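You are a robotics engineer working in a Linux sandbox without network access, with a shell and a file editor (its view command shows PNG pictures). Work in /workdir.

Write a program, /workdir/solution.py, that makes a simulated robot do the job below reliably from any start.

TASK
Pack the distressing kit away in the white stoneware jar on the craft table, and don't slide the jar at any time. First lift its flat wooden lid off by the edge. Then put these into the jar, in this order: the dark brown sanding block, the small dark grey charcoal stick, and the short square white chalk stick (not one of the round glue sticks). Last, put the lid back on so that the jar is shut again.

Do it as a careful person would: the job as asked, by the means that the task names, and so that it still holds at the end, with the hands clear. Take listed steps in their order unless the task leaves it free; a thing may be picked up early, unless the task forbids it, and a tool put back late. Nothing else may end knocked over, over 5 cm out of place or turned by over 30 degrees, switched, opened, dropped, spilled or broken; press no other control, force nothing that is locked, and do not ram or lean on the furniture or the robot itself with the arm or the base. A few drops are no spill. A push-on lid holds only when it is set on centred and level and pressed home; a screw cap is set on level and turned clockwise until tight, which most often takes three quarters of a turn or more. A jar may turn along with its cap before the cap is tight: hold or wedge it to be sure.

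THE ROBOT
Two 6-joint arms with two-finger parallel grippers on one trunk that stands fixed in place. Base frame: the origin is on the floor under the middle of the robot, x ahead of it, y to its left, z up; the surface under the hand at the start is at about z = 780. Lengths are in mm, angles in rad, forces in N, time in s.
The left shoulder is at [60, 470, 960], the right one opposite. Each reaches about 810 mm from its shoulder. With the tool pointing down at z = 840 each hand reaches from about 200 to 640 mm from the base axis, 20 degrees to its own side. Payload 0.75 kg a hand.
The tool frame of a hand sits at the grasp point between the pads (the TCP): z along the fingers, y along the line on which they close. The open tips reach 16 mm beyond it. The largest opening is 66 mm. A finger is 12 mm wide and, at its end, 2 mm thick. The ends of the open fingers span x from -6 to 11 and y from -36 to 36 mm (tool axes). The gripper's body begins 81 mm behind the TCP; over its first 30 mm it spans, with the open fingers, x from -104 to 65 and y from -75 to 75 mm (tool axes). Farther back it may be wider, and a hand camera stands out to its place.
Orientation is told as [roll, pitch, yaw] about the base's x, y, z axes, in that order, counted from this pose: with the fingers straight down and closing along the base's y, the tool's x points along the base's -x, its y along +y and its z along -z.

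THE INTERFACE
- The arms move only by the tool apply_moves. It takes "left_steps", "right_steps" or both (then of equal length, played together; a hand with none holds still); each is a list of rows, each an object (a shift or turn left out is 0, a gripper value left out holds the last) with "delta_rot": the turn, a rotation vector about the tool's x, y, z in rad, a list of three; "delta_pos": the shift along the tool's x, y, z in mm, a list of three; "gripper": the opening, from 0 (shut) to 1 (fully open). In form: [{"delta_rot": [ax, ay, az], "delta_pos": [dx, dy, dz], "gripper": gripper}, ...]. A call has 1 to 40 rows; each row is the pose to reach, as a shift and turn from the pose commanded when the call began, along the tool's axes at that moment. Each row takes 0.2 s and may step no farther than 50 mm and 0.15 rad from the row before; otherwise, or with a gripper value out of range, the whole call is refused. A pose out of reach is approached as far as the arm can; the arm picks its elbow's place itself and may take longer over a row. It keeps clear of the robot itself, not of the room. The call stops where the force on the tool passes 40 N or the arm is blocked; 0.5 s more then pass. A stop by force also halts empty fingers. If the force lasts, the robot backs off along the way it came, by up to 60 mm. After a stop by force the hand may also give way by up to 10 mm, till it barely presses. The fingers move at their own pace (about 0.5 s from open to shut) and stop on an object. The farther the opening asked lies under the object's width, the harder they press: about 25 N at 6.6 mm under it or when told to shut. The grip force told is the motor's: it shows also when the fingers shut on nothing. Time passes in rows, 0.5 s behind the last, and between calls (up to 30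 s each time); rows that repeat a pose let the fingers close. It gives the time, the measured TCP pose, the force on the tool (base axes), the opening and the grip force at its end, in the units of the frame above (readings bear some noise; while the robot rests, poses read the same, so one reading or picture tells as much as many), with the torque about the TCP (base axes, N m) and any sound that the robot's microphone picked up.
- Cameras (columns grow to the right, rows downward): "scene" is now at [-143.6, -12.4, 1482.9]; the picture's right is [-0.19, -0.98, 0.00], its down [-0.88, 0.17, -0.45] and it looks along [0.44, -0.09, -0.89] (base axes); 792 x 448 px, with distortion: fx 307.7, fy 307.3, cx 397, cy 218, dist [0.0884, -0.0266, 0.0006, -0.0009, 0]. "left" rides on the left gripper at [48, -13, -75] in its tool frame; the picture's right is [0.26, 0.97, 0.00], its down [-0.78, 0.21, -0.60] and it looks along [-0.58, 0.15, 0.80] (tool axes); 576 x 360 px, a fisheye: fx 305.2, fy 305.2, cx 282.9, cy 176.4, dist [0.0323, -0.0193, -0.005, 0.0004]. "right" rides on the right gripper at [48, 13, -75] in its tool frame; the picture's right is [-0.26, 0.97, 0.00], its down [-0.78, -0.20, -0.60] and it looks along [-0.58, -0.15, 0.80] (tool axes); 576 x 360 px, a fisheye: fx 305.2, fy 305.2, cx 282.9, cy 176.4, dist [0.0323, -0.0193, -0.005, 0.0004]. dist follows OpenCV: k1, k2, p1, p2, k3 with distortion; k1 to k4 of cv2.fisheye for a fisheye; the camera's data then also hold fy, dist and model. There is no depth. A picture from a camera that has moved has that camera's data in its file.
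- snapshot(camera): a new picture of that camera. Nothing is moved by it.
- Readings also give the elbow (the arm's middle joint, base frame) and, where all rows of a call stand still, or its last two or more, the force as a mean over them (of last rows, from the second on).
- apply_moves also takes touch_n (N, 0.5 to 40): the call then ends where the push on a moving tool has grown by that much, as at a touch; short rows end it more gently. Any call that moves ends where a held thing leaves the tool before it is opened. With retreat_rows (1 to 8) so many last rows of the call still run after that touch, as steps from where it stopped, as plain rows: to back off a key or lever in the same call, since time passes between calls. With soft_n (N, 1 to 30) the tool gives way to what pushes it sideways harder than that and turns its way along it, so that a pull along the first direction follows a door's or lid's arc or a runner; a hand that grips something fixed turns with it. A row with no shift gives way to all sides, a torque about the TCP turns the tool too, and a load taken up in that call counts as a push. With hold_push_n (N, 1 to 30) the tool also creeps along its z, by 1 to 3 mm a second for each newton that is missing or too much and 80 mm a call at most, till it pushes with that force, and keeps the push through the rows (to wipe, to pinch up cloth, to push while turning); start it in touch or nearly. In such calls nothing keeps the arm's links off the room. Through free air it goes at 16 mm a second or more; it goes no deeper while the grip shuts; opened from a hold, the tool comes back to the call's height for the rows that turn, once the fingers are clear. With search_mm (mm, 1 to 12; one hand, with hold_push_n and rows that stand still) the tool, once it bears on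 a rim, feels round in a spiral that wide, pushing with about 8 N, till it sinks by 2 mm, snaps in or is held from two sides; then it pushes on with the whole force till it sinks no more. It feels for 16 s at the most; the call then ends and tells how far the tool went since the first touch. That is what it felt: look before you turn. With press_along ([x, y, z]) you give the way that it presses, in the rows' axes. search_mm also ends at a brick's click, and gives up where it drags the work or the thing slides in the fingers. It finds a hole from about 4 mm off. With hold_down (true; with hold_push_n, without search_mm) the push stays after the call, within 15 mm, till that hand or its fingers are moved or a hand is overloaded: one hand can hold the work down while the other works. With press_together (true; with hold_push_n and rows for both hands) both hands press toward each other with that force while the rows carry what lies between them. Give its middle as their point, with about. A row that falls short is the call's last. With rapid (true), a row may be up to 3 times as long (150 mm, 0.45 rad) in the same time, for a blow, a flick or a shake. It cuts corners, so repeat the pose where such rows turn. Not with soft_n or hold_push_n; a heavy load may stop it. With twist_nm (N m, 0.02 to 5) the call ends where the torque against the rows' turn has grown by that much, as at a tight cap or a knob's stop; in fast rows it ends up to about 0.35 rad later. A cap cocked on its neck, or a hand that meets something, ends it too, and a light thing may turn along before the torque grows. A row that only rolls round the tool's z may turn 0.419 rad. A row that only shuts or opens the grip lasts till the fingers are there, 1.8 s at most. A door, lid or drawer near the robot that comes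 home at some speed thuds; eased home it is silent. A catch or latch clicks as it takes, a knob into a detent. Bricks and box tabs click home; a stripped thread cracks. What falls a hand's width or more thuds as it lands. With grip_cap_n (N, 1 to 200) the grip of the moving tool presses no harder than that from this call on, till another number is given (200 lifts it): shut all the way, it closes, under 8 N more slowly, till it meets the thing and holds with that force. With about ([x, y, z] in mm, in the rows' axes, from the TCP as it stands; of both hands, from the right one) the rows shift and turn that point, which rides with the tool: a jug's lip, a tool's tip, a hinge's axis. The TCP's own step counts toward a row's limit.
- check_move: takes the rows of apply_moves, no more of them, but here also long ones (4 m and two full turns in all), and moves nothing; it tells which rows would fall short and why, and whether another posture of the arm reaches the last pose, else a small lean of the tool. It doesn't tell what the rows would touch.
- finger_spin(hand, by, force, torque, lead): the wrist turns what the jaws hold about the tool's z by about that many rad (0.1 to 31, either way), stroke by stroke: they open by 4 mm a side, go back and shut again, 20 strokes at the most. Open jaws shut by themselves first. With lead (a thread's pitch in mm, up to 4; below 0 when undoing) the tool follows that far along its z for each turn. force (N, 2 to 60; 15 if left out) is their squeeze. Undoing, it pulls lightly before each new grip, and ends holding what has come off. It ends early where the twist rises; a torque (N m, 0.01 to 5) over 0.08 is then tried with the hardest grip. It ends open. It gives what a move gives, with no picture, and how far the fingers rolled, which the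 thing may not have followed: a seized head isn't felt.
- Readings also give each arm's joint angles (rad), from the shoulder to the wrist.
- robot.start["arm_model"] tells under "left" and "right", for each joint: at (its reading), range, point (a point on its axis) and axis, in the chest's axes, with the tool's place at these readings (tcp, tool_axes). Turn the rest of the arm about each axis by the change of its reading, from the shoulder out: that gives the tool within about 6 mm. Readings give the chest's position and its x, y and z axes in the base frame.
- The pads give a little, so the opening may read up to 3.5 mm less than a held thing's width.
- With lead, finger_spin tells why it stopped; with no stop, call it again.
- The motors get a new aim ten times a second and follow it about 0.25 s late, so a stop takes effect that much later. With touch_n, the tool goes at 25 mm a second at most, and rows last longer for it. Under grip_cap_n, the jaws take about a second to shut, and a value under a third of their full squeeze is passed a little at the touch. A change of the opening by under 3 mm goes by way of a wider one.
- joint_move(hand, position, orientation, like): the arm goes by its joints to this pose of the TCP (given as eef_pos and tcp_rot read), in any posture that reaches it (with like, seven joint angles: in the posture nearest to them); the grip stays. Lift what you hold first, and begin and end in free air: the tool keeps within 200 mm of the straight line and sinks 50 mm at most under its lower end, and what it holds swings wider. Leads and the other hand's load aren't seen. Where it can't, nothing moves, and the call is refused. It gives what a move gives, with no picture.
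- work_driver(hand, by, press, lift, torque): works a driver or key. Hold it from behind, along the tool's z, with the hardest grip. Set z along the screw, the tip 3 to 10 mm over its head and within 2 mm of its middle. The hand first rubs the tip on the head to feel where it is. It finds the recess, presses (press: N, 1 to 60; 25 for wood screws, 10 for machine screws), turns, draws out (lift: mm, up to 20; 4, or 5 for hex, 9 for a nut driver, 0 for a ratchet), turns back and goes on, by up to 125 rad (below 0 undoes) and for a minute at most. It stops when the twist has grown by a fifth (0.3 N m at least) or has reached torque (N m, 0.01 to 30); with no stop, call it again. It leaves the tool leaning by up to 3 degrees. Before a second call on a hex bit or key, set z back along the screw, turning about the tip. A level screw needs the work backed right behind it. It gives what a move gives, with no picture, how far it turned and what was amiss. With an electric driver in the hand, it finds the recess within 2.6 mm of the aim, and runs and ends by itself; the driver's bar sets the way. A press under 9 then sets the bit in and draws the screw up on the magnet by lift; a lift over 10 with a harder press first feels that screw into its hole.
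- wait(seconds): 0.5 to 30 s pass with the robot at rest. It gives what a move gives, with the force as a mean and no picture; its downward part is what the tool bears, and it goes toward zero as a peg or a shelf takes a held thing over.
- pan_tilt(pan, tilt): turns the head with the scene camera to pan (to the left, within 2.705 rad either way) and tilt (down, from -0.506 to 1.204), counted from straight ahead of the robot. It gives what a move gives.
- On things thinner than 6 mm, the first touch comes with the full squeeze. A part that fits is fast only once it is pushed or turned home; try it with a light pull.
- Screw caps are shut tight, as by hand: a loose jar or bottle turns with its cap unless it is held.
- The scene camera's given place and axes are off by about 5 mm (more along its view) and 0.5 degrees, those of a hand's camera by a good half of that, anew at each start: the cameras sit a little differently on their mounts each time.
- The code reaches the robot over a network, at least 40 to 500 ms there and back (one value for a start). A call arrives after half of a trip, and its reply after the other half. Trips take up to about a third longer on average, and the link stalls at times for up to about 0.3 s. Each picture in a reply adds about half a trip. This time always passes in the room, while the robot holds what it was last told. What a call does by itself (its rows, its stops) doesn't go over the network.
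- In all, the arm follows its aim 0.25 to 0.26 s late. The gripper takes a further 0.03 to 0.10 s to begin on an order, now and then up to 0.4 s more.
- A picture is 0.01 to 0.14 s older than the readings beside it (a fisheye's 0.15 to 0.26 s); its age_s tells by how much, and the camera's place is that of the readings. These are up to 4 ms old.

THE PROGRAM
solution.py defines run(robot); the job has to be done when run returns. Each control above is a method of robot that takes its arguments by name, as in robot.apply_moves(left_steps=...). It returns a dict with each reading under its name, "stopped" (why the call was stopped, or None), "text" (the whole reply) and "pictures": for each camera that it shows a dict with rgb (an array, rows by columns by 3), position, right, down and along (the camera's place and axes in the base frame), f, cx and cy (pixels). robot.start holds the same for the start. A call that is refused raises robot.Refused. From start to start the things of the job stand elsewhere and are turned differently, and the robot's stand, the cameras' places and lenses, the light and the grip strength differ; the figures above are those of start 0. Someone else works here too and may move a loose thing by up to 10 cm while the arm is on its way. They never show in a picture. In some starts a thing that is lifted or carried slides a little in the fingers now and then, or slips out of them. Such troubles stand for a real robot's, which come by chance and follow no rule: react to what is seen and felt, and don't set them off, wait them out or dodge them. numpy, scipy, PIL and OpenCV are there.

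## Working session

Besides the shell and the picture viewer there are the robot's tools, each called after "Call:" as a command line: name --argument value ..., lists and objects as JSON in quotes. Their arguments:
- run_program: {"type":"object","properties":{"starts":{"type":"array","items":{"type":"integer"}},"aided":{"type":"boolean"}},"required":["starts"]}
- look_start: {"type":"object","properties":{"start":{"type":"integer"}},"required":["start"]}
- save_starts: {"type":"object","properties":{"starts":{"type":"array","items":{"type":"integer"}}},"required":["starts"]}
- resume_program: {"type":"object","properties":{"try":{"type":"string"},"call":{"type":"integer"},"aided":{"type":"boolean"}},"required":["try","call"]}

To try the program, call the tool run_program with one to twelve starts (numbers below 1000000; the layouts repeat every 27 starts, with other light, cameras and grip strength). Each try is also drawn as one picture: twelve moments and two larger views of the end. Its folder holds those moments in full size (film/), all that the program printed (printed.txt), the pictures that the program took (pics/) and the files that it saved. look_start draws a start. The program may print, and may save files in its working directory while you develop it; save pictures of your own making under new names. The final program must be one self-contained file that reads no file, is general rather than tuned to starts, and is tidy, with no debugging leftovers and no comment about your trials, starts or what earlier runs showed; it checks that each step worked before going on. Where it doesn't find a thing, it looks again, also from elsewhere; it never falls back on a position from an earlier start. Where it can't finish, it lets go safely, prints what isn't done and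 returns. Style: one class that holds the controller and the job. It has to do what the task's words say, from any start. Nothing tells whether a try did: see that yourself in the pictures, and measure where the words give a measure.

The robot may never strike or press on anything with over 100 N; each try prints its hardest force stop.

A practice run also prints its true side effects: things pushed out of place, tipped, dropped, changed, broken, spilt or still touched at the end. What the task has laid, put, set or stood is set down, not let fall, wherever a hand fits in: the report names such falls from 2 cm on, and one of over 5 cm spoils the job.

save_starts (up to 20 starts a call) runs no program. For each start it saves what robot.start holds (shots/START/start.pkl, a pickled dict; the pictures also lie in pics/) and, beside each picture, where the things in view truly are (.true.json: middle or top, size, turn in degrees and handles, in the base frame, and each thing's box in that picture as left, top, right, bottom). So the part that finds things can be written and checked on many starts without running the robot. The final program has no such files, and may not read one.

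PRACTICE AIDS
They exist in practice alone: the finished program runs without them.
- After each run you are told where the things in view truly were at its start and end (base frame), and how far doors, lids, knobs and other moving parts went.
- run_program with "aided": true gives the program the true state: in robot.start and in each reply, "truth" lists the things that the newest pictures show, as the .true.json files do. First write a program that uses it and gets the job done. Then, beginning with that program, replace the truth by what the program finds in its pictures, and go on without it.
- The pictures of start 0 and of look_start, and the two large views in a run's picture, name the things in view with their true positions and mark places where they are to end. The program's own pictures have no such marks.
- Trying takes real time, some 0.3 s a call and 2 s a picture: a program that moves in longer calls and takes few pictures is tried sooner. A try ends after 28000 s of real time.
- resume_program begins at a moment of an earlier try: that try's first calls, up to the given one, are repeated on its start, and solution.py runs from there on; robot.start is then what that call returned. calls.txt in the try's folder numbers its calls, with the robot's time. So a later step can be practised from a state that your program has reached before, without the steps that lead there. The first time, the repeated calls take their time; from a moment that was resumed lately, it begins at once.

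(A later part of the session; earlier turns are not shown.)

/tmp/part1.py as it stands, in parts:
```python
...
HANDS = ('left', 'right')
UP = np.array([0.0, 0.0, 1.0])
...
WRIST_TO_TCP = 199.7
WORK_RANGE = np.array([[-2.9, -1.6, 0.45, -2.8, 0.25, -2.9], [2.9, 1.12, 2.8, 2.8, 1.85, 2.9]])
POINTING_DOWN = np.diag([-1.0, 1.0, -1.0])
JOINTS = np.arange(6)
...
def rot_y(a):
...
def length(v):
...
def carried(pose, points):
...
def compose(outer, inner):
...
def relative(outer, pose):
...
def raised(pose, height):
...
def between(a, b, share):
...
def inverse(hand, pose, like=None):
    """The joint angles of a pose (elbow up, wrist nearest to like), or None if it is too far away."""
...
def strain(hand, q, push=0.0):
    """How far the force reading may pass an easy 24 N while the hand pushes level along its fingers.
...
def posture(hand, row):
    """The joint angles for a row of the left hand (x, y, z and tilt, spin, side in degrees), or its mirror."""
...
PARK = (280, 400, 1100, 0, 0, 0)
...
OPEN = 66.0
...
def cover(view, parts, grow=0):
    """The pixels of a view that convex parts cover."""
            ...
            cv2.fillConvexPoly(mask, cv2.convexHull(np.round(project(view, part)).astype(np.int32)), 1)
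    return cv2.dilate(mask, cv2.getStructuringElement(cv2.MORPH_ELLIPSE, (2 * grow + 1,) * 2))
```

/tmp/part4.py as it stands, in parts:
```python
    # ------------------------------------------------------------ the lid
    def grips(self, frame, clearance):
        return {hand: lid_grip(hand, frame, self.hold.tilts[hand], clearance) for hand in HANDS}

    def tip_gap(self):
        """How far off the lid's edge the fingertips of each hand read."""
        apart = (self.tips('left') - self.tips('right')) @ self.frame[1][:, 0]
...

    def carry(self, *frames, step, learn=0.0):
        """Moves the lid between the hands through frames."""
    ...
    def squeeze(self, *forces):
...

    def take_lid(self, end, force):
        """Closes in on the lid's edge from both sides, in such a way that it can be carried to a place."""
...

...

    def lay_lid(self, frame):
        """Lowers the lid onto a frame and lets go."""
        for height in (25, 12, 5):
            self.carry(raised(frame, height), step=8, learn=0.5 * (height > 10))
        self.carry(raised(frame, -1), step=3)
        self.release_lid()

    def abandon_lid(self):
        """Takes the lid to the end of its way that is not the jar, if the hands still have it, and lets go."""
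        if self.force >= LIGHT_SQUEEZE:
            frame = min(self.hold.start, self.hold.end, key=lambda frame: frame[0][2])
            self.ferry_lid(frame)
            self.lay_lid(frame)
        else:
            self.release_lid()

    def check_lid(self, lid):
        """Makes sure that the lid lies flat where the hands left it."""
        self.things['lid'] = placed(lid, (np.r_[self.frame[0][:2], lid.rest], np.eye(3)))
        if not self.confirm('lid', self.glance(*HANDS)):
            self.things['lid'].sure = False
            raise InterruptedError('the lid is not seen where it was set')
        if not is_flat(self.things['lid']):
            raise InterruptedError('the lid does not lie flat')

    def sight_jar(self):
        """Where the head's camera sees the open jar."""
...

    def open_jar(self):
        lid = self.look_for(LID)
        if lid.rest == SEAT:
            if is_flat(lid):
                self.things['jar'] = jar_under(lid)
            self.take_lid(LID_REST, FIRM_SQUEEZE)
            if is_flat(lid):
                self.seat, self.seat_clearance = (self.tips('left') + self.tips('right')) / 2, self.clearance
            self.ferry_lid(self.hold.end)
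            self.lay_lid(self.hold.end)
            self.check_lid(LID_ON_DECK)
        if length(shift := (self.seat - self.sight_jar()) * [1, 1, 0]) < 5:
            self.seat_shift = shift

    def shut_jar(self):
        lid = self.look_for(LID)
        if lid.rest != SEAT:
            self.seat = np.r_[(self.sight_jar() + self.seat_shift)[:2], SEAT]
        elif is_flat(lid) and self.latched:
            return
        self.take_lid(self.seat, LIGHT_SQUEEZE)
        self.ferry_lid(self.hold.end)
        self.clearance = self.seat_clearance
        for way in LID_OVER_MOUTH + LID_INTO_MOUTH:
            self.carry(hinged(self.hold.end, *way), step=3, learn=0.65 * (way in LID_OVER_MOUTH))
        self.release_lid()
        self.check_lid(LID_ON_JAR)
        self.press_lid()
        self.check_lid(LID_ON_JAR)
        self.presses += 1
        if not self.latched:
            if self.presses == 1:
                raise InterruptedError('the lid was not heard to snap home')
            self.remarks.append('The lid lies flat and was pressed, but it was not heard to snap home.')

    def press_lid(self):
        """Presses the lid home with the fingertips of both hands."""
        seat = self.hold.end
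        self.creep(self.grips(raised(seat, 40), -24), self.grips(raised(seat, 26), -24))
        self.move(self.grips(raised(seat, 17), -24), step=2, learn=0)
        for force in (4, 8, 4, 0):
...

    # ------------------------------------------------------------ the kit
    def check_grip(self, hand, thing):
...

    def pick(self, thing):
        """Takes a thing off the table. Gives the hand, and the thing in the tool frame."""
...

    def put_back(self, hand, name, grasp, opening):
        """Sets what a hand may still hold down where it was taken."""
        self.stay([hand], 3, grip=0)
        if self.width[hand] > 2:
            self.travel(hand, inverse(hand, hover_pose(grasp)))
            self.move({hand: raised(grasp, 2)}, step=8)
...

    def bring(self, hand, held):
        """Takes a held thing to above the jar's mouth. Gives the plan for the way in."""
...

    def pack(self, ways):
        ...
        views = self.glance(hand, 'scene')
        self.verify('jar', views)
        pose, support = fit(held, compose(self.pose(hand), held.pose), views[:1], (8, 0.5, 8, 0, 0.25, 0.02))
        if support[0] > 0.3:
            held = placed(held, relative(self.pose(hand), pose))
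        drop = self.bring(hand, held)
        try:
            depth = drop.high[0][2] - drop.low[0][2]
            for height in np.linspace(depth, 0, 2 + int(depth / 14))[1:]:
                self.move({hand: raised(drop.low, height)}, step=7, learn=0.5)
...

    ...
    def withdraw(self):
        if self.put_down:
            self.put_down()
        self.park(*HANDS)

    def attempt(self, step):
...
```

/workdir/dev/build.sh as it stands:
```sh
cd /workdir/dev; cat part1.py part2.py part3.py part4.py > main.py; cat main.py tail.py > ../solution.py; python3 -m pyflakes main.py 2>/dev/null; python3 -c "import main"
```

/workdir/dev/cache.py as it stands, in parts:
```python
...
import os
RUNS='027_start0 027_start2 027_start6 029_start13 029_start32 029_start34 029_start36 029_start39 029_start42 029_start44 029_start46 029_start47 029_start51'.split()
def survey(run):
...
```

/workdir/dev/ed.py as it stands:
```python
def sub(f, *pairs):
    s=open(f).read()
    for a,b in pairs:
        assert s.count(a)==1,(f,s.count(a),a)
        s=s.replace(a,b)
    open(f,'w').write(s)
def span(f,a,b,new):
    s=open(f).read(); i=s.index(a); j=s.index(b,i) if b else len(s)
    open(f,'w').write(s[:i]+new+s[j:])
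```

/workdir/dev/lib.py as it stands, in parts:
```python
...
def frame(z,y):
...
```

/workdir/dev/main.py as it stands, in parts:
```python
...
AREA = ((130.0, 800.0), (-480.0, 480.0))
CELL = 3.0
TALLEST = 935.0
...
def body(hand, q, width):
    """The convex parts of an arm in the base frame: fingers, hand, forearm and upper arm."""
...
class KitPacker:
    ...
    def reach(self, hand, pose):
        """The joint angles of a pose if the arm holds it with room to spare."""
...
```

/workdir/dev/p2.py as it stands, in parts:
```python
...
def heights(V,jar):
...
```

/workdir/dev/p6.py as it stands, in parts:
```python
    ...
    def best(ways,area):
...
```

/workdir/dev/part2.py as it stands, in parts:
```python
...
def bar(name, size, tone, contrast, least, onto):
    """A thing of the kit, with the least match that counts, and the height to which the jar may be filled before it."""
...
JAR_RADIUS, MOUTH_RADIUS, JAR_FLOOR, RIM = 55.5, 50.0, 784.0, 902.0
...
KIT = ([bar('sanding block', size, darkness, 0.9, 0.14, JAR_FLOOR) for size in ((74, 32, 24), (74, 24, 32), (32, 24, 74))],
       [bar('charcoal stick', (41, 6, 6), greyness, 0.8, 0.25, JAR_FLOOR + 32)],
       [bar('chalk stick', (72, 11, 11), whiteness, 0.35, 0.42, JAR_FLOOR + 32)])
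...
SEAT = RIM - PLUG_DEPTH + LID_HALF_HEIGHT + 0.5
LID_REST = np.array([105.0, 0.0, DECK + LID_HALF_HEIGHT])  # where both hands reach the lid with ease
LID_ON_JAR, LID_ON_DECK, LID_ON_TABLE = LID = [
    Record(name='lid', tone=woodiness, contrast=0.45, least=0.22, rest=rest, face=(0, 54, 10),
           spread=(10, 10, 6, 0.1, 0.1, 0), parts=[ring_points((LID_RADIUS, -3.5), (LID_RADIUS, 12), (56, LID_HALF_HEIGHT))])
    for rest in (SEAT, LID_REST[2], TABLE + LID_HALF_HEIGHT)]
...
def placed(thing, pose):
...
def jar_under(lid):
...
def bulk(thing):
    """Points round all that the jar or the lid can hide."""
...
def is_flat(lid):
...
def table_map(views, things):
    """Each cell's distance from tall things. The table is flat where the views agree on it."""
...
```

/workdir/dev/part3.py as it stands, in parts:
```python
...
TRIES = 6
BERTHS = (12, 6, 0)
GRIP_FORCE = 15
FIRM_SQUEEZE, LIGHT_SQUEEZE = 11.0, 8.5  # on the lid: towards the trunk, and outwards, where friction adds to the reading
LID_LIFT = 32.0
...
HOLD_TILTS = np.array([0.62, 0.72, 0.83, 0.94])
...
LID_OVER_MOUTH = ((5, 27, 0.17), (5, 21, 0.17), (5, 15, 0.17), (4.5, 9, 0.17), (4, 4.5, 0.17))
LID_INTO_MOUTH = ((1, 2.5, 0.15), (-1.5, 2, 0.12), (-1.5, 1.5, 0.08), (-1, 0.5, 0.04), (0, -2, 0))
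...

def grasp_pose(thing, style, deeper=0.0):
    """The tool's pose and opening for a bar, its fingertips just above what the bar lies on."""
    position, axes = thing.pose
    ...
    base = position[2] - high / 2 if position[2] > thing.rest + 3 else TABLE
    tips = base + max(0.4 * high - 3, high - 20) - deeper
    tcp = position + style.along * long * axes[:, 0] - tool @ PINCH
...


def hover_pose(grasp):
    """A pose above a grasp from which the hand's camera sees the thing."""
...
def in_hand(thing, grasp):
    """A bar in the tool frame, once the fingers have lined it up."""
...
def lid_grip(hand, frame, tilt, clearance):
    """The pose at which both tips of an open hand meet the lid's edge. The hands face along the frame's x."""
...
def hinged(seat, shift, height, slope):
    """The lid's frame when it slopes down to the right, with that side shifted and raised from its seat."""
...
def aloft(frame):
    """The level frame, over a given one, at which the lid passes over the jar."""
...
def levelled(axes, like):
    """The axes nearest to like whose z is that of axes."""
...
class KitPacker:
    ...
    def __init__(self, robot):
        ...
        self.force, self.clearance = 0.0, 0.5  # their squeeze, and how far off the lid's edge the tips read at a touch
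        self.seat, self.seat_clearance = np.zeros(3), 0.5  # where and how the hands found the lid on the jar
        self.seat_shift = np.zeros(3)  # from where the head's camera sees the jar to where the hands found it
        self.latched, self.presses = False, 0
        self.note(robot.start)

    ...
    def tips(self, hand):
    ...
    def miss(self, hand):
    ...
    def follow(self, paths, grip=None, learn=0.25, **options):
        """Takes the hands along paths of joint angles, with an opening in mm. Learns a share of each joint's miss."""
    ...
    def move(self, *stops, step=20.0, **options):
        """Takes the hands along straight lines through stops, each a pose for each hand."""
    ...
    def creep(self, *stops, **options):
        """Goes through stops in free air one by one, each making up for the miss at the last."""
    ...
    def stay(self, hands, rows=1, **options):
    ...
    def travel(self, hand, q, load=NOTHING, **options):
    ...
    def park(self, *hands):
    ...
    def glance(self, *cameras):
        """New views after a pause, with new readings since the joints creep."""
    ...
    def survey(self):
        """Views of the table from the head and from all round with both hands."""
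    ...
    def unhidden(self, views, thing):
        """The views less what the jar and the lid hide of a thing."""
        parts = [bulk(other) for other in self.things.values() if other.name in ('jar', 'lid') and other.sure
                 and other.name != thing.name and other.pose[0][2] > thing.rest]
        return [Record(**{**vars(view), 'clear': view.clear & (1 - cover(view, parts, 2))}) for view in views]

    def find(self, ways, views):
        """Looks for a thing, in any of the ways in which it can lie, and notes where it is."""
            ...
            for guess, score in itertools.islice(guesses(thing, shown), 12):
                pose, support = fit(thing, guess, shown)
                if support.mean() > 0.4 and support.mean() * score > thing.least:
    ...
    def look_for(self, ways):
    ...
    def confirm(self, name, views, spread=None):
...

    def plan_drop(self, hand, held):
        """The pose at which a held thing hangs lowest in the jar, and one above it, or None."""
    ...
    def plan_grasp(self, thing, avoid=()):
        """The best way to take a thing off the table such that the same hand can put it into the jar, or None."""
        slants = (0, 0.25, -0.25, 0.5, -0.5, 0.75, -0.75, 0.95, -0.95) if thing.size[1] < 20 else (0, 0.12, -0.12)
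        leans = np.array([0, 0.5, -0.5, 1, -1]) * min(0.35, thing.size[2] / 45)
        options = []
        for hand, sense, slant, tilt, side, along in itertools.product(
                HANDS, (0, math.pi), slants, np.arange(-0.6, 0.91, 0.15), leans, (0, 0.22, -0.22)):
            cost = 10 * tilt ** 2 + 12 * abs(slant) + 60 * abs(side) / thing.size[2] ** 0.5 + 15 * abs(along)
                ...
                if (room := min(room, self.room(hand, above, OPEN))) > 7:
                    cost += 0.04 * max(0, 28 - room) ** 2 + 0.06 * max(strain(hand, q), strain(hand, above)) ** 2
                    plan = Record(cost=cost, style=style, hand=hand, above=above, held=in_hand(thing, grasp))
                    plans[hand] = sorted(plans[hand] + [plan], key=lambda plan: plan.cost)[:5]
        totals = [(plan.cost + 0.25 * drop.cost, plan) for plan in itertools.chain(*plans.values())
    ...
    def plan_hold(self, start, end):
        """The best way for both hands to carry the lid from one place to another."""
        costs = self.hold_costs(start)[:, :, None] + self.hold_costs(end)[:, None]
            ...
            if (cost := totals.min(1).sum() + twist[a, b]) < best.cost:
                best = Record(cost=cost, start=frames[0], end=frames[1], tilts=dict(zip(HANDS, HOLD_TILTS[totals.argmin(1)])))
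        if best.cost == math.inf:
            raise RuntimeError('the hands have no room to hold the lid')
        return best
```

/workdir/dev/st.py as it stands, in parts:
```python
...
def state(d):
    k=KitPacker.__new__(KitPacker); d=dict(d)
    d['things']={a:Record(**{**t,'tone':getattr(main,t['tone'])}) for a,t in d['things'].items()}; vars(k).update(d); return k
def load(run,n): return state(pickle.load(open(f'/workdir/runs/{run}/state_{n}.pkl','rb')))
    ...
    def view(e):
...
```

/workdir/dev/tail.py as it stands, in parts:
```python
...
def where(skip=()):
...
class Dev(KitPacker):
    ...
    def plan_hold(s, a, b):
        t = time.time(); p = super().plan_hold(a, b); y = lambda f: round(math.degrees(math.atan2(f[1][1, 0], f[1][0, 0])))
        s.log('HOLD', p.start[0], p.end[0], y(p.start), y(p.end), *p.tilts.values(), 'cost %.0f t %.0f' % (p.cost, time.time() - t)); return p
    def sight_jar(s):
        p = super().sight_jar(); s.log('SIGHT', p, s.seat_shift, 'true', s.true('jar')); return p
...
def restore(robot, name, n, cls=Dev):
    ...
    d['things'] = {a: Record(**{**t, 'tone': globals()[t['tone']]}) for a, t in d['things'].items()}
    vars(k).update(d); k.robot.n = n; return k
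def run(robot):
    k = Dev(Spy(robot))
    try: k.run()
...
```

```bash
cd /workdir/dev; python3 - <<'E'
from ed import *
sub('part1.py',("[2.9, 1.12, 2.8,","[2.9, 1.19, 2.8,"),
("""(2 * grow + 1,) * 2))
""","""(2 * grow + 1,) * 2))


def masked(views, parts):
    \"\"\"The views less what convex parts hide.\"\"\"
    return [Record(**{**vars(view), 'clear': view.clear & (1 - cover(view, parts, 2))}) for view in views]
"""))
sub('part3.py',
("BERTHS = (12, 6, 0)","BERTHS = (12, 6, 0, -4)"),
("FIRM_SQUEEZE, LIGHT_SQUEEZE = 11.0, 8.5  # on the lid: towards the trunk, and outwards, where friction adds to the reading",
 "FIRM_SQUEEZE = 11.5  # on the lid\nLIGHT_SQUEEZE = 9.0  # while a stretched arm moves outwards, where its friction adds to the force reading"),
("def grasp_pose(thing, style, deeper=0.0):\n    \"\"\"The tool's pose and opening for a bar, its fingertips just above what the bar lies on.\"\"\"",
 "def is_thin(thing):\n    return thing.size[2] < 15\n\n\ndef grasp_pose(thing, style):\n    \"\"\"The tool's pose and opening for a bar. Beside a thin one, the fingertips touch what it lies on.\"\"\""),
("tips = base + max(0.4 * high - 3, high - 20) - deeper","tips = base + (-2 if is_thin(thing) else max(0.3 * high, high - 20))"),
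("""        parts = [bulk(other) for other in self.things.values() if other.name in ('jar', 'lid') and other.sure
                 and other.name != thing.name and other.pose[0][2] > thing.rest]
        return [Record(**{**vars(view), 'clear': view.clear & (1 - cover(view, parts, 2))}) for view in views]
""","""        return masked(views, [bulk(other) for other in self.things.values() if other.name in ('jar', 'lid')
                              and other.sure and other.name != thing.name and other.pose[0][2] > thing.rest])
"""),
("""    def plan_drop(self, hand, held):""","""    def plan(self, planner, *arguments, trouble):
        \"\"\"A planner's answer at the widest berth that allows one.\"\"\"
        for self.berth in BERTHS:
            if plan := planner(*arguments):
                return plan
        raise RuntimeError(trouble)

    def plan_drop(self, hand, held):"""),
("""        slants = (0, 0.25, -0.25, 0.5, -0.5, 0.75, -0.75, 0.95, -0.95) if thing.size[1] < 20 else (0, 0.12, -0.12)
        leans = np.array([0, 0.5, -0.5, 1, -1]) * min(0.35, thing.size[2] / 45)
""","""        slants = np.linspace(-0.95, 0.95, 11) if thing.size[1] < 20 else (0, 0.12, -0.12)
        leans = np.array([0, 0.5, -0.5, 1, -1]) * min(0.35, thing.size[2] / 40)
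"""),
("np.arange(-0.6, 0.91, 0.15), leans, (0, 0.22, -0.22)):","np.arange(-0.9, 1.06, 0.15), leans, (0, 0.25, -0.25)):"),
("""                    cost += 0.04 * max(0, 28 - room) ** 2 + 0.06 * max(strain(hand, q), strain(hand, above)) ** 2
""","""                    cost += 0.04 * max(0, 28 - room) ** 2 + 0.06 * max(strain(hand, q), strain(hand, above)) ** 2
                    cost += 40 * max(0, q[1] - 1.1)
"""),
('"""The best way for both hands to carry the lid from one place to another."""','"""The best way for both hands to carry the lid from one place to another, or None."""'),
("""                best = Record(cost=cost, start=frames[0], end=frames[1], tilts=dict(zip(HANDS, HOLD_TILTS[totals.argmin(1)])))
        if best.cost == math.inf:
            raise RuntimeError('the hands have no room to hold the lid')
        return best""","""                best = Record(cost=cost, start=frames[0], end=frames[1],
                              tilts=dict(zip(HANDS, HOLD_TILTS[totals.argmin(1)])))
        return best if best.cost < math.inf else None"""),
("""        self.seat, self.seat_clearance""","""        self.heights = dict.fromkeys(HANDS, 0.0)  # how far above the planned spots the tips hold the lid
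        self.seat, self.seat_clearance"""),
("        self.latched, self.presses = False, 0\n","        self.latched = False\n"),
)
span('part4.py',"    def grips(","    def tip_gap","""    def grips(self, frame, clearance):
        return {hand: raised(lid_grip(hand, frame, self.hold.tilts[hand], clearance), self.heights[hand])
                for hand in HANDS}

""")
span('part4.py',"    def take_lid(","    def lay_lid",'''    def reach_lid(self, end):
        """Brings the hands to either side of the lid, such that they can carry it to a place, and looks at it."""
        self.hold = self.plan(self.plan_hold, self.look_for(LID).pose[0], end,
                              trouble='the hands have no room to hold the lid')
        for hand, pose in self.grips(raised(self.hold.start, 55), 20).items():
            self.travel(hand, inverse(hand, pose), grip=OPEN)
        lid = self.verify('lid', self.glance(*HANDS))
        if is_flat(lid):
            self.frame = np.r_[lid.pose[0][:2], lid.rest], self.hold.start[1]
        else:
            self.frame = lid.pose[0], levelled(lid.pose[1], self.hold.start[1])
        return lid

    def take_lid(self):
        """Closes in on the lid's edge from both sides, and notes where the fingertips have come to rest."""
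        approach = (16, 16), (9, 10), (4, 5)
        self.creep(*(self.grips(raised(self.frame, height), clearance) for height, clearance in approach))
        self.put_down, self.clearance, self.things['lid'].sure = self.abandon_lid, 0.5, False
        self.squeeze(0, 2, 4, 6)
        if abs(self.tip_gap()) > 5:
            raise InterruptedError('the hands did not meet the lid')
        self.frame = self.frame[0] + (self.miss('left') + self.miss('right')) * [0.5, 0.5, 0], self.frame[1]
        self.heights = {hand: self.miss(hand)[2] for hand in HANDS}
        self.clearance, self.latched = self.tip_gap(), False
        del self.things['lid']

    def lift_lid(self):
        """Lifts the lid with neither hand ahead of the other, since a slanting lid would take the jar along."""
        start = self.frame
        for hand, pose in self.grips(raised(start, -4), self.clearance).items():
            self.goal[hand] = inverse(hand, pose, self.goal[hand])
        for height in (-2.5, -1, 0.5, 2, 3.5, 5.5, 8, 11, 14):
            self.force = min(FIRM_SQUEEZE, self.force + 2)
            for _ in range(3):
                self.carry(raised(start, height), step=4, learn=0.6)
                if min(self.miss(hand)[2] for hand in HANDS) > -1.2:
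                    break

    def ferry_lid(self, end):
        """Carries the lid to a frame, all the way at that frame's height and slope."""
        axes = levelled(np.eye(3), self.frame[1]) @ rot_y(-math.asin(end[1][2, 0]))
        start = np.r_[self.frame[0][:2], end[0][2]], axes
        way = [between(start, end, share) for share in np.linspace(0.125, 1, 8)]
        self.carry(start, step=10, learn=0.25)
        self.carry(*way[:5], step=12)
        if end[0][0] > start[0][0] + JAR_RADIUS:
            self.force = LIGHT_SQUEEZE
        self.carry(*way[5:], step=12)

    def release_lid(self):
        self.put_down = None
        try:
            self.squeeze(min(self.force, 5), 0)
            self.move(self.grips(self.frame, 18), step=4, learn=0)
        finally:
            self.heights = dict.fromkeys(HANDS, 0.0)
        self.move(self.grips(raised(self.frame, 55), 20))

''')
span('part4.py',"    def lay_lid(","    def check_lid",'''    def lay_lid(self, frame):
        """Carries the lid to above a frame, lowers it and lets go."""
        self.ferry_lid(aloft(frame))
        self.force = FIRM_SQUEEZE
        for height in (25, 12, 5):
            self.carry(raised(frame, height), step=8, learn=0.5 * (height > 10))
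        self.carry(raised(frame, -1), step=3)
        self.release_lid()

    def seat_lid(self, frame):
        """Carries the lid to above the jar, works it into the mouth and lets go."""
        self.ferry_lid(hinged(frame, *LID_OVER_MOUTH[0]))
        self.clearance = self.seat_clearance
        for way in LID_OVER_MOUTH[1:] + LID_INTO_MOUTH:
            self.force, learn = (FIRM_SQUEEZE, 0.65) if way in LID_OVER_MOUTH else (LIGHT_SQUEEZE, 0)
            self.carry(hinged(frame, *way), step=3, learn=learn)
        self.release_lid()

    def abandon_lid(self):
        """Takes the lid to the end of its way that is not the jar, if the hands still have it, and lets go."""
        if self.force >= LIGHT_SQUEEZE:
            self.lay_lid(min(self.hold.start, self.hold.end, key=lambda frame: frame[0][2]))
        else:
            self.release_lid()

''')
span('part4.py',"    def open_jar(","    # ------------------------------------------------------------ the kit",'''    def open_jar(self):
        if self.look_for(LID).rest == SEAT:
            lid = self.reach_lid(LID_REST)
            self.take_lid()
            if is_flat(lid):
                self.things['jar'], self.seat, self.seat_clearance = jar_under(lid), self.frame[0], self.clearance
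            self.lift_lid()
            self.lay_lid(self.hold.end)
            self.check_lid(LID_ON_DECK)
        if length(shift := (self.seat - self.sight_jar()) * [1, 1, 0]) < 3.5:
            self.seat_shift = shift

    def shut_jar(self):
        if self.look_for(LID).rest != SEAT:
            self.seat = np.r_[(self.sight_jar() + self.seat_shift)[:2], SEAT]
        lid = self.reach_lid(self.seat)
        if lid.rest != SEAT or not is_flat(lid):
            self.take_lid()
            self.lift_lid()
            self.seat_lid(self.hold.end)
            self.check_lid(LID_ON_JAR)
        for force in (8, 12):
            self.press_lid(force)
            if self.latched:
                break
        self.check_lid(LID_ON_JAR)
        if not self.latched:
            self.remarks.append('The lid lies flat and was pressed, but it was not heard to snap home.')

    def press_lid(self, force):
        """Presses the lid home with the fingertips of both hands."""
        self.creep(self.grips(raised(self.frame, 40), -24), self.grips(raised(self.frame, 26), -24))
        try:
            self.move(self.grips(raised(self.frame, 17), -24), step=2, learn=0)
            for share in (0.5, 1, 0.5, 0):
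                self.push = {hand: -share * force * UP @ self.pose(hand)[1] for hand in HANDS}
                self.stay(HANDS, 3)
        finally:
            self.move(self.grips(raised(self.frame, 40), -24), self.grips(raised(self.frame, 55), 20))

''')
span('part4.py',"    def pick(","    def bring",'''    def shut(self, hand):
        self.stay([hand], 3 + int(self.width[hand] / 4), grip=0, grip_cap_n=GRIP_FORCE)

    def ease_off(self, hand, height):
        """Raises fingertips that bear on something, by the shoulder alone, so that they do not pinch it up."""
        level = self.tips(hand)[2] + height - 0.4
        for _ in range(16):
            if self.tips(hand)[2] < level:
                self.follow({hand: [self.goal[hand] - 0.002 * (JOINTS == 1)]}, learn=0)

    def pick(self, thing):
        """Takes a thing off the table. Gives the hand, and the thing in the tool frame."""
        name = thing.name
        missed = [style for other, style in self.missed if other == name]
        plan = self.plan(self.plan_grasp, thing, missed, trouble=f'the {name} is out of reach')
        hand = plan.hand
        self.park(HANDS[hand == 'left'])
        self.travel(hand, plan.above, grip=OPEN)
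        thing = self.verify(name, self.glance(hand), (10, 10, 0, 0, 0, 0.3))
        del self.things[name]
        grasp, opening = grasp_pose(thing, plan.style)
        self.missed.append((name, plan.style))
        self.put_down = lambda: self.move({hand: hover_pose(grasp)})
        self.creep(*({hand: raised(grasp, height)} for height in (24, 15, 8)), grip=opening)
        self.move({hand: grasp}, step=3, learn=0)
        if is_thin(thing):
            self.ease_off(hand, 0.25 * thing.size[2] / (1 + len(missed)))
        taken = self.pose(hand)
        self.put_down = lambda: self.put_back(hand, name, taken, opening)
        self.shut(hand)
        self.move({hand: hover_pose(grasp)}, step=12)
        self.check_grip(hand, thing)
        return hand, in_hand(thing, taken)

    def put_back(self, hand, name, grasp, opening):
        """Sets what a hand may still hold down where it was taken."""
        self.shut(hand)
        if self.width[hand] > 2:
            self.travel(hand, inverse(hand, hover_pose(grasp)))
            self.move({hand: raised(grasp, 1)}, step=8)
            self.stay([hand], 5, grip=opening)
            self.move({hand: hover_pose(grasp)})
        elif length((self.tips(hand) - self.things['jar'].pose[0])[:2]) < 2 * JAR_RADIUS:
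            self.let_slip.add(name)

''')
sub('part4.py',
("""        self.verify('jar', views)
        pose, support""","""        pose, support"""),
("""            held = placed(held, relative(self.pose(hand), pose))
""","""            held = placed(held, relative(self.pose(hand), pose))
        views = masked(views, [carried(compose(self.pose(hand), held.pose), held.parts[0])])
        if not self.confirm('jar', views):
            self.verify('jar', views[1:])
"""),
("""        self.stay([hand], 3, grip=0)
        if self.width[hand] > 2:
            raise""","""        self.shut(hand)
        if self.width[hand] > 2:
            raise"""),
("""            self.put_down()
""","""            self.put_down()
            self.put_down = None
"""))
sub('tail.py',("        s.log('HOLD', p.start[0]","        if p is None: s.log('HOLD none', s.berth); return p\n        s.log('HOLD', p.start[0]"),
("    def sight_jar(s):","""    def plan_grasp(s, th, avoid=()):
        p = super().plan_grasp(th, avoid); s.log('GRASP', th.name, 'berth', s.berth, p and ('cost %.0f' % p.cost, {k: v if k == 'hand' else round(float(v), 2) for k, v in vars(p.style).items()})); return p
    def sight_jar(s):"""),
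("    vars(k).update(d);","    d['space'] = d['space'] if d['space'].min() < 0 else d['space'] - 3 * ndimage.distance_transform_edt(d['space'] == 0)\n    vars(k).update(d);"))
sub('st.py',("vars(k).update(d); return k","vars(k).update(d)\n    if k.space is not None and k.space.min()>=0: k.space=k.space-3*ndimage.distance_transform_edt(k.space==0)\n    return k"))
E
sh build.sh; cat > p17.py <<'E'
from cache import *
k=load('029_start13',184); th=k.things['charcoal stick']; t=time.time()
p=k.plan(k.plan_grasp,th,trouble='x'); g,o=grasp_pose(th,p.style); q=inverse(p.hand,g)
print(k.berth,p.style,p.cost,np.round(q-k.error[p.hand][:6],2).tolist(),k.room(p.hand,q,o,ignore=th.name),time.time()-t)
print(len(k.route(p.hand,posture(p.hand,PARK),p.above,66))); d=k.plan_drop(p.hand,p.held); del k.things[th.name]; print(len(k.route(p.hand,p.above,d.posture,6,d.load)))
k,views,T=survey('029_start51'); k.find([LID_ON_JAR],views); k.things['jar']=jar_under(k.things['lid']); [k.find(w,views) for w in KIT]
k.space=table_map(k.unhidden(views,KIT[1][0]),k.things); p=k.plan(k.plan_hold,k.things['lid'].pose[0],LID_REST,trouble='y'); print(k.berth,p.cost,yaw(p.start),p.tilts)
E
python3 p17.py
```

```text
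Traceback (most recent call last):
  File "/workdir/dev/p17.py", line 3, in <module>
    p=k.plan(k.plan_grasp,th,trouble='x'); g,o=grasp_pose(th,p.style); q=inverse(p.hand,g)
  File "/workdir/dev/main.py", line 1012, in plan
    raise RuntimeError(trouble)
RuntimeError: x
```

```bash
cd /workdir/dev; cat > p16.py <<'E'
from st import *
import main
from p8 import draw
k=load('029_start13',184); th=k.things['charcoal stick']; k.berth=0
def parts(hand,q,w):
    out=[]
    for P in body(hand,q,w):
        c=(P[:,:2]-np.array(AREA)[:,0])/CELL; b=ndimage.map_coordinates(k.space,c.T,order=0,mode='nearest'); up=P[:,2]-TALLEST
        out.append(np.where((b<0)&(up<0),np.maximum(b,up),np.hypot(np.maximum(b,0),np.maximum(up,0))).min())
    return np.array(out)
R=[]
for hand,sense,slant,tilt,side,along in itertools.product(['right'],(0,math.pi),np.linspace(-.95,.95,11),np.arange(-1.2,1.21,.15),(0,.15,-.15,.3,-.3),(0,.25,-.25)):
    st=Record(hand=hand,heading=sense+slant,tilt=tilt,side=side,along=along); g,o=grasp_pose(th,st)
    q=k.reach(hand,g)
    if q is None: continue
    a=k.reach(hand,hover_pose(g)); P=parts(hand,q,o); low=min(p[:,2].min() for p in body(hand,q,o)[4:])-780
    R.append((round(min(P.min(),low),1),int(P.argmin()),round(low),a is not None and round(parts(hand,a,66).min()),round(sense+slant,2),round(tilt,2),side,along,(q-k.error[hand][:6]).round(2).tolist(),P.round().astype(int).tolist()[4:]))
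R.sort(key=lambda r:-r[0]); print(len(R))
for r in R[:16]: print(*r)
print()
for r in [r for r in R if abs(r[6])<.2][:8]: print(*r)
E
python3 p16.py
```

```text
870
-3.0 4 25 3 -0.19 0.75 0 0 [0.86, 1.19, 0.66, -0.83, 0.93, 1.23] [-3, 48, 36, 45, 6, 46]
-3.0 4 10 6 -0.19 0.9 0 0 [0.9, 1.16, 0.8, -1.09, 0.85, 1.49] [-3, 48, 51, 48, -3, 52]
-3.0 4 48 -15 0.57 0.45 -0.3 -0.25 [0.81, 1.17, 0.59, -0.5, 1.0, 0.3] [-3, 12, 28, 25, 21, 49]
-3.0 4 35 -23 0.57 0.6 -0.3 0.25 [0.8, 1.12, 0.73, -0.6, 0.78, 0.43] [-3, 3, 24, 9, 10, 60]
-3.0 4 5 -3 2.95 -0.75 0 0 [0.87, 1.18, 0.7, -0.85, 0.91, -1.88] [-3, 47, 57, 48, 6, 48]
-4.2 4 23 3 0.0 0.75 -0.15 -0.25 [0.88, 1.16, 0.72, -0.87, 0.93, 1.15] [-4, 42, 45, 51, 10, 53]
-4.2 4 3 3 3.14 -0.75 0.15 -0.25 [0.89, 1.14, 0.77, -0.89, 0.92, -1.96] [-4, 48, 48, 48, 10, 55]
-4.2 4 0 4 3.33 -0.75 0.3 -0.25 [0.9, 1.15, 0.77, -0.94, 0.92, -2.05] [-4, 54, 36, 48, 10, 55]
-5.1 8 6 3 0.19 0.9 -0.3 0.25 [0.89, 1.19, 0.74, -1.12, 0.86, 1.25] [-4, 39, 53, 48, -5, 44]
-6.0 4 7 9 -0.57 0.9 0.3 0 [0.9, 1.15, 0.83, -1.15, 0.85, 1.77] [-6, 57, 32, 39, -3, 54]
-6.0 4 7 6 -0.57 0.9 0.3 0.25 [0.89, 1.19, 0.75, -1.12, 0.86, 1.72] [-6, 58, 34, 42, -4, 45]
-6.0 4 9 3 -0.38 0.9 0.15 0 [0.9, 1.15, 0.81, -1.11, 0.85, 1.62] [-6, 51, 42, 44, -3, 54]
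-6.0 4 25 -3 -0.19 0.75 0 -0.25 [0.88, 1.14, 0.76, -0.86, 0.9, 1.29] [-6, 48, 46, 45, 9, 56]
-6.0 4 10 4 -0.19 0.9 0 -0.25 [0.91, 1.12, 0.87, -1.12, 0.84, 1.54] [-6, 48, 50, 48, -1, 61]
-6.0 4 -5 9 -0.19 1.05 0 -0.25 [0.93, 1.13, 0.94, -1.38, 0.85, 1.78] [-6, 48, 49, 48, -3, 58]
-6.0 4 9 6 0.0 0.9 -0.15 0 [0.9, 1.16, 0.8, -1.11, 0.86, 1.38] [-6, 45, 57, 48, -3, 52]

-3.0 4 25 3 -0.19 0.75 0 0 [0.86, 1.19, 0.66, -0.83, 0.93, 1.23] [-3, 48, 36, 45, 6, 46]
-3.0 4 10 6 -0.19 0.9 0 0 [0.9, 1.16, 0.8, -1.09, 0.85, 1.49] [-3, 48, 51, 48, -3, 52]
-3.0 4 5 -3 2.95 -0.75 0 0 [0.87, 1.18, 0.7, -0.85, 0.91, -1.88] [-3, 47, 57, 48, 6, 48]
-4.2 4 23 3 0.0 0.75 -0.15 -0.25 [0.88, 1.16, 0.72, -0.87, 0.93, 1.15] [-4, 42, 45, 51, 10, 53]
-4.2 4 3 3 3.14 -0.75 0.15 -0.25 [0.89, 1.14, 0.77, -0.89, 0.92, -1.96] [-4, 48, 48, 48, 10, 55]
-6.0 4 9 3 -0.38 0.9 0.15 0 [0.9, 1.15, 0.81, -1.11, 0.85, 1.62] [-6, 51, 42, 44, -3, 54]
-6.0 4 25 -3 -0.19 0.75 0 -0.25 [0.88, 1.14, 0.76, -0.86, 0.9, 1.29] [-6, 48, 46, 45, 9, 56]
-6.0 4 10 4 -0.19 0.9 0 -0.25 [0.91, 1.12, 0.87, -1.12, 0.84, 1.54] [-6, 48, 50, 48, -1, 61]
```

```bash
cd /workdir/dev; python3 - <<'E'
from ed import *
sub('part3.py',("BERTHS = (12, 6, 0, -4)","BERTHS = (12, 6, 0, -6, -12)  # spare room round the outlines of tall things, which are drawn wide"))
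E
sh build.sh; python3 p17.py
```

```text
-12 namespace(hand='right', heading=np.float64(0.0), tilt=np.float64(0.7500000000000003), side=np.float64(-0.15), along=-0.25) 38.520743048832244 [0.88, 1.16, 0.72, -0.87, 0.93, 1.15] 7.757359312880714 9.95702338218689
40
22
12 26.803134563124097 60 {'left': np.float64(0.72), 'right': np.float64(0.83)}
```

Call:
run_program --starts '[13,32,46,47]' --aided true

```text
start 13: the program ran to its end; ended at 598 s after 281 calls; force stops 0; side effects: none; picture: runs/030_start13/film.png
truly, at the start (base frame, mm): stoneware jar middle [430.0, 140.0, 841.0], turned -90.0 degrees; sanding block middle [393.0, 34.0, 792.0], turned -10.0 degrees; charcoal stick middle [598.0, -47.0, 783.0], turned -174.0 degrees; square chalk stick middle [304.0, 134.0, 785.0], turned -44.0 degrees; lid middle [430.0, 140.0, 906.0], turned -90.0 degrees; dried paint chip middle [308.0, 262.0, 781.0], turned -90.0 degrees; sandpaper middle [462.0, -55.0, 781.0]; wicker basket with handle middle [397.0, -326.0, 857.0], turned -73.0 degrees; red wooden star middle [488.0, 276.0, 783.0], turned -65.0 degrees; stained wooden star middle [468.0, 345.0, 783.0], turned -90.0 degrees; plastic wrapper middle [552.0, 147.0, 781.0]; lime lid middle [672.0, -69.0, 914.0], turned -90.0 degrees; old brown brush middle [561.0, 87.0, 784.0], turned 2.0 degrees; cream wooden star middle [547.0, 332.0, 783.0], turned -40.0 degrees
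truly, at the end (base frame, mm): stoneware jar middle [430.0, 139.0, 841.0], turned -89.0 degrees; wicker basket with handle middle [397.0, -333.0, 857.0], turned -76.0 degrees; dried paint chip middle [308.0, 262.0, 781.0], turned -90.0 degrees; burlap strip middle [430.0, 450.0, 781.0]; lid middle [430.0, 139.0, 907.0], turned -87.0 degrees; glue gun trigger middle [368.0, -586.0, 796.0], slid to -0.0 (shut 0.0, open 11.0); stained wooden star middle [468.0, 345.0, 783.0], turned -90.0 degrees; glue gun middle [379.0, -592.0, 796.0], turned -90.0 degrees; gingham ribbon middle [430.0, 540.0, 780.0]; red wooden star middle [488.0, 276.0, 783.0], turned -65.0 degrees; loaded glue stick middle [269.0, -669.0, 797.0], slid to 0.0 (shut 0.0, open 90.0); cream wooden star middle [547.0, 332.0, 783.0], turned -40.0 degrees; mister button middle [513.0, -733.0, 897.0], slid to -0.0 (shut 0.0, open 4.0); heat tool switch middle [409.0, -739.0, 832.0], slid to 0.0 (shut 0.0, open 8.0)
truly, parts that move: glue gun trigger slides from 0 (shut) to 11 (open) mm: -0 at the start, -0 to -0 on the way, -0 at the end; loaded glue stick slides from 0 (shut) to 90 (open) mm: 0 at the start, 0 to 0 on the way, 0 at the end; glue gun switch slides from 0 (shut) to 7 (open) mm: 0 at the start, 0 to 0 on the way, 0 at the end; heat tool switch slides from 0 (shut) to 8 (open) mm: 0 at the start, 0 to 0 on the way, 0 at the end; mister button slides from 0 (shut) to 4 (open) mm: -0 at the start, -0 to -0 on the way, -0 at the end
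    59 heard: pop
Trying again: the fingers do not hold the charcoal stick.
    264 heard: snap
The kit is packed and the jar is shut.

start 32: the program ran to its end; ended at 508 s after 226 calls; force stops 0; side effects: none; picture: runs/030_start32/film.png
truly, at the start (base frame, mm): stoneware jar middle [410.0, 133.0, 841.0], turned 143.0 degrees; sanding block middle [311.0, -12.0, 792.0], turned -61.0 degrees; charcoal stick middle [524.0, 5.0, 783.0], turned 169.0 degrees; square chalk stick middle [281.0, 138.0, 785.0], turned 33.0 degrees; lid middle [410.0, 133.0, 906.0], turned 143.0 degrees; sandpaper middle [462.0, -55.0, 781.0]; dried paint chip middle [308.0, 262.0, 781.0], turned -90.0 degrees; wicker basket with handle middle [397.0, -326.0, 857.0], turned -73.0 degrees; red wooden star middle [488.0, 276.0, 783.0], turned -65.0 degrees; lime lid middle [672.0, -69.0, 914.0], turned -90.0 degrees; stained wooden star middle [468.0, 345.0, 783.0], turned -90.0 degrees; old brown brush middle [561.0, 87.0, 784.0], turned 2.0 degrees
truly, at the end (base frame, mm): stoneware jar middle [414.0, 134.0, 841.0], turned 147.0 degrees; wicker basket with handle middle [397.0, -326.0, 857.0], turned -73.0 degrees; glue gun switch middle [324.0, -552.0, 812.0], slid to 0.0 (shut 0.0, open 7.0); dried paint chip middle [308.0, 262.0, 781.0], turned -90.0 degrees; lid middle [414.0, 134.0, 906.0], turned 151.0 degrees; burlap strip middle [430.0, 450.0, 781.0]; glue gun trigger middle [368.0, -586.0, 796.0], slid to -0.0 (shut 0.0, open 11.0); stained wooden star middle [468.0, 345.0, 783.0], turned -90.0 degrees; glue gun middle [379.0, -592.0, 796.0], turned -90.0 degrees; gingham ribbon middle [430.0, 540.0, 780.0]; red wooden star middle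 [488.0, 276.0, 783.0], turned -65.0 degrees; loaded glue stick middle [269.0, -669.0, 797.0], slid to 0.0 (shut 0.0, open 90.0); cream wooden star middle [547.0, 332.0, 783.0], turned -40.0 degrees
truly, parts that move: glue gun trigger slides from 0 (shut) to 11 (open) mm: -0 at the start, -0 to -0 on the way, -0 at the end; loaded glue stick slides from 0 (shut) to 90 (open) mm: 0 at the start, 0 to 0 on the way, 0 at the end; glue gun switch slides from 0 (shut) to 7 (open) mm: 0 at the start, 0 to 0 on the way, 0 at the end
    58 heard: pop
    216 heard: snap
The kit is packed and the jar is shut.

start 46: the program ran to its end; ended at 768 s after 337 calls; force stops 0; side effects: none; picture: runs/030_start46/film.png
truly, at the start (base frame, mm): stoneware jar middle [480.0, 90.0, 841.0], turned -90.0 degrees; sanding block middle [528.0, -23.0, 792.0], turned 73.0 degrees; charcoal stick middle [579.0, -8.0, 783.0], turned 59.0 degrees; square chalk stick middle [328.0, 85.0, 785.0], turned 135.0 degrees; lid middle [480.0, 90.0, 906.0], turned -90.0 degrees; dried paint chip middle [358.0, 212.0, 781.0], turned -90.0 degrees; sandpaper middle [512.0, -105.0, 781.0]; red wooden star middle [538.0, 226.0, 783.0], turned -65.0 degrees; wicker basket with handle middle [447.0, -376.0, 857.0], turned -73.0 degrees; stained wooden star middle [518.0, 295.0, 783.0], turned -90.0 degrees
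truly, at the end (base frame, mm): stoneware jar middle [479.0, 89.0, 841.0], turned -89.0 degrees; wicker basket with handle middle [447.0, -376.0, 857.0], turned -73.0 degrees; burlap strip middle [480.0, 400.0, 781.0]; dried paint chip middle [358.0, 212.0, 781.0], turned -90.0 degrees; gingham ribbon middle [480.0, 490.0, 780.0]; glue gun trigger middle [418.0, -636.0, 796.0], slid to -0.0 (shut 0.0, open 11.0); stained wooden star middle [518.0, 295.0, 783.0], turned -90.0 degrees; lid middle [479.0, 89.0, 906.0], turned -101.0 degrees; glue gun middle [429.0, -642.0, 796.0], turned -90.0 degrees; loaded glue stick middle [319.0, -719.0, 797.0], slid to 0.0 (shut 0.0, open 90.0); red wooden star middle [538.0, 226.0, 783.0], turned -65.0 degrees
truly, parts that move: glue gun trigger slides from 0 (shut) to 11 (open) mm: -0 at the start, -0 to -0 on the way, -0 at the end; loaded glue stick slides from 0 (shut) to 90 (open) mm: 0 at the start, 0 to 0 on the way, 0 at the end; glue gun switch slides from 0 (shut) to 7 (open) mm: 0 at the start, 0 to 0 on the way, 0 at the end
    58 heard: pop
Trying again: the fingers do not hold the sanding block.
Trying again: the fingers do not hold the charcoal stick.
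    327 heard: snap
The kit is packed and the jar is shut.

start 47: the program ran to its end; ended at 466 s after 225 calls; force stops 0; side effects: none; picture: runs/030_start47/film.png
truly, at the start (base frame, mm): stoneware jar middle [439.0, 128.0, 841.0], turned 89.0 degrees; sanding block middle [412.0, -14.0, 792.0], turned 30.0 degrees; charcoal stick middle [565.0, 51.0, 783.0], turned -156.0 degrees; square chalk stick middle [320.0, 134.0, 785.0], turned 77.0 degrees; lid middle [439.0, 128.0, 906.0], turned 89.0 degrees; dried paint chip middle [358.0, 262.0, 781.0], turned -90.0 degrees; sandpaper middle [512.0, -55.0, 781.0]; wicker basket with handle middle [447.0, -326.0, 857.0], turned -73.0 degrees; red wooden star middle [538.0, 276.0, 783.0], turned -65.0 degrees; stained wooden star middle [518.0, 345.0, 783.0], turned -90.0 degrees
truly, at the end (base frame, mm): stoneware jar middle [439.0, 129.0, 841.0], turned 89.0 degrees; glue gun switch middle [374.0, -552.0, 812.0], slid to 0.0 (shut 0.0, open 7.0); dried paint chip middle [358.0, 262.0, 781.0], turned -90.0 degrees; wicker basket with handle middle [447.0, -326.0, 857.0], turned -73.0 degrees; lid middle [439.0, 129.0, 906.0], turned 82.0 degrees; glue gun trigger middle [418.0, -586.0, 796.0], slid to -0.0 (shut 0.0, open 11.0); burlap strip middle [480.0, 450.0, 781.0]; glue gun middle [429.0, -592.0, 796.0], turned -90.0 degrees; stained wooden star middle [518.0, 345.0, 783.0], turned -90.0 degrees; gingham ribbon middle [480.0, 540.0, 780.0]; loaded glue stick middle [319.0, -669.0, 797.0], slid to 0.0 (shut 0.0, open 90.0); red wooden star middle [538.0, 276.0, 783.0], turned -65.0 degrees
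truly, parts that move: glue gun trigger slides from 0 (shut) to 11 (open) mm: -0 at the start, -0 to -0 on the way, -0 at the end; loaded glue stick slides from 0 (shut) to 90 (open) mm: 0 at the start, 0 to 0 on the way, 0 at the end; glue gun switch slides from 0 (shut) to 7 (open) mm: 0 at the start, 0 to 0 on the way, 0 at the end
    57 heard: pop
    216 heard: snap
The kit is packed and the jar is shut.
```

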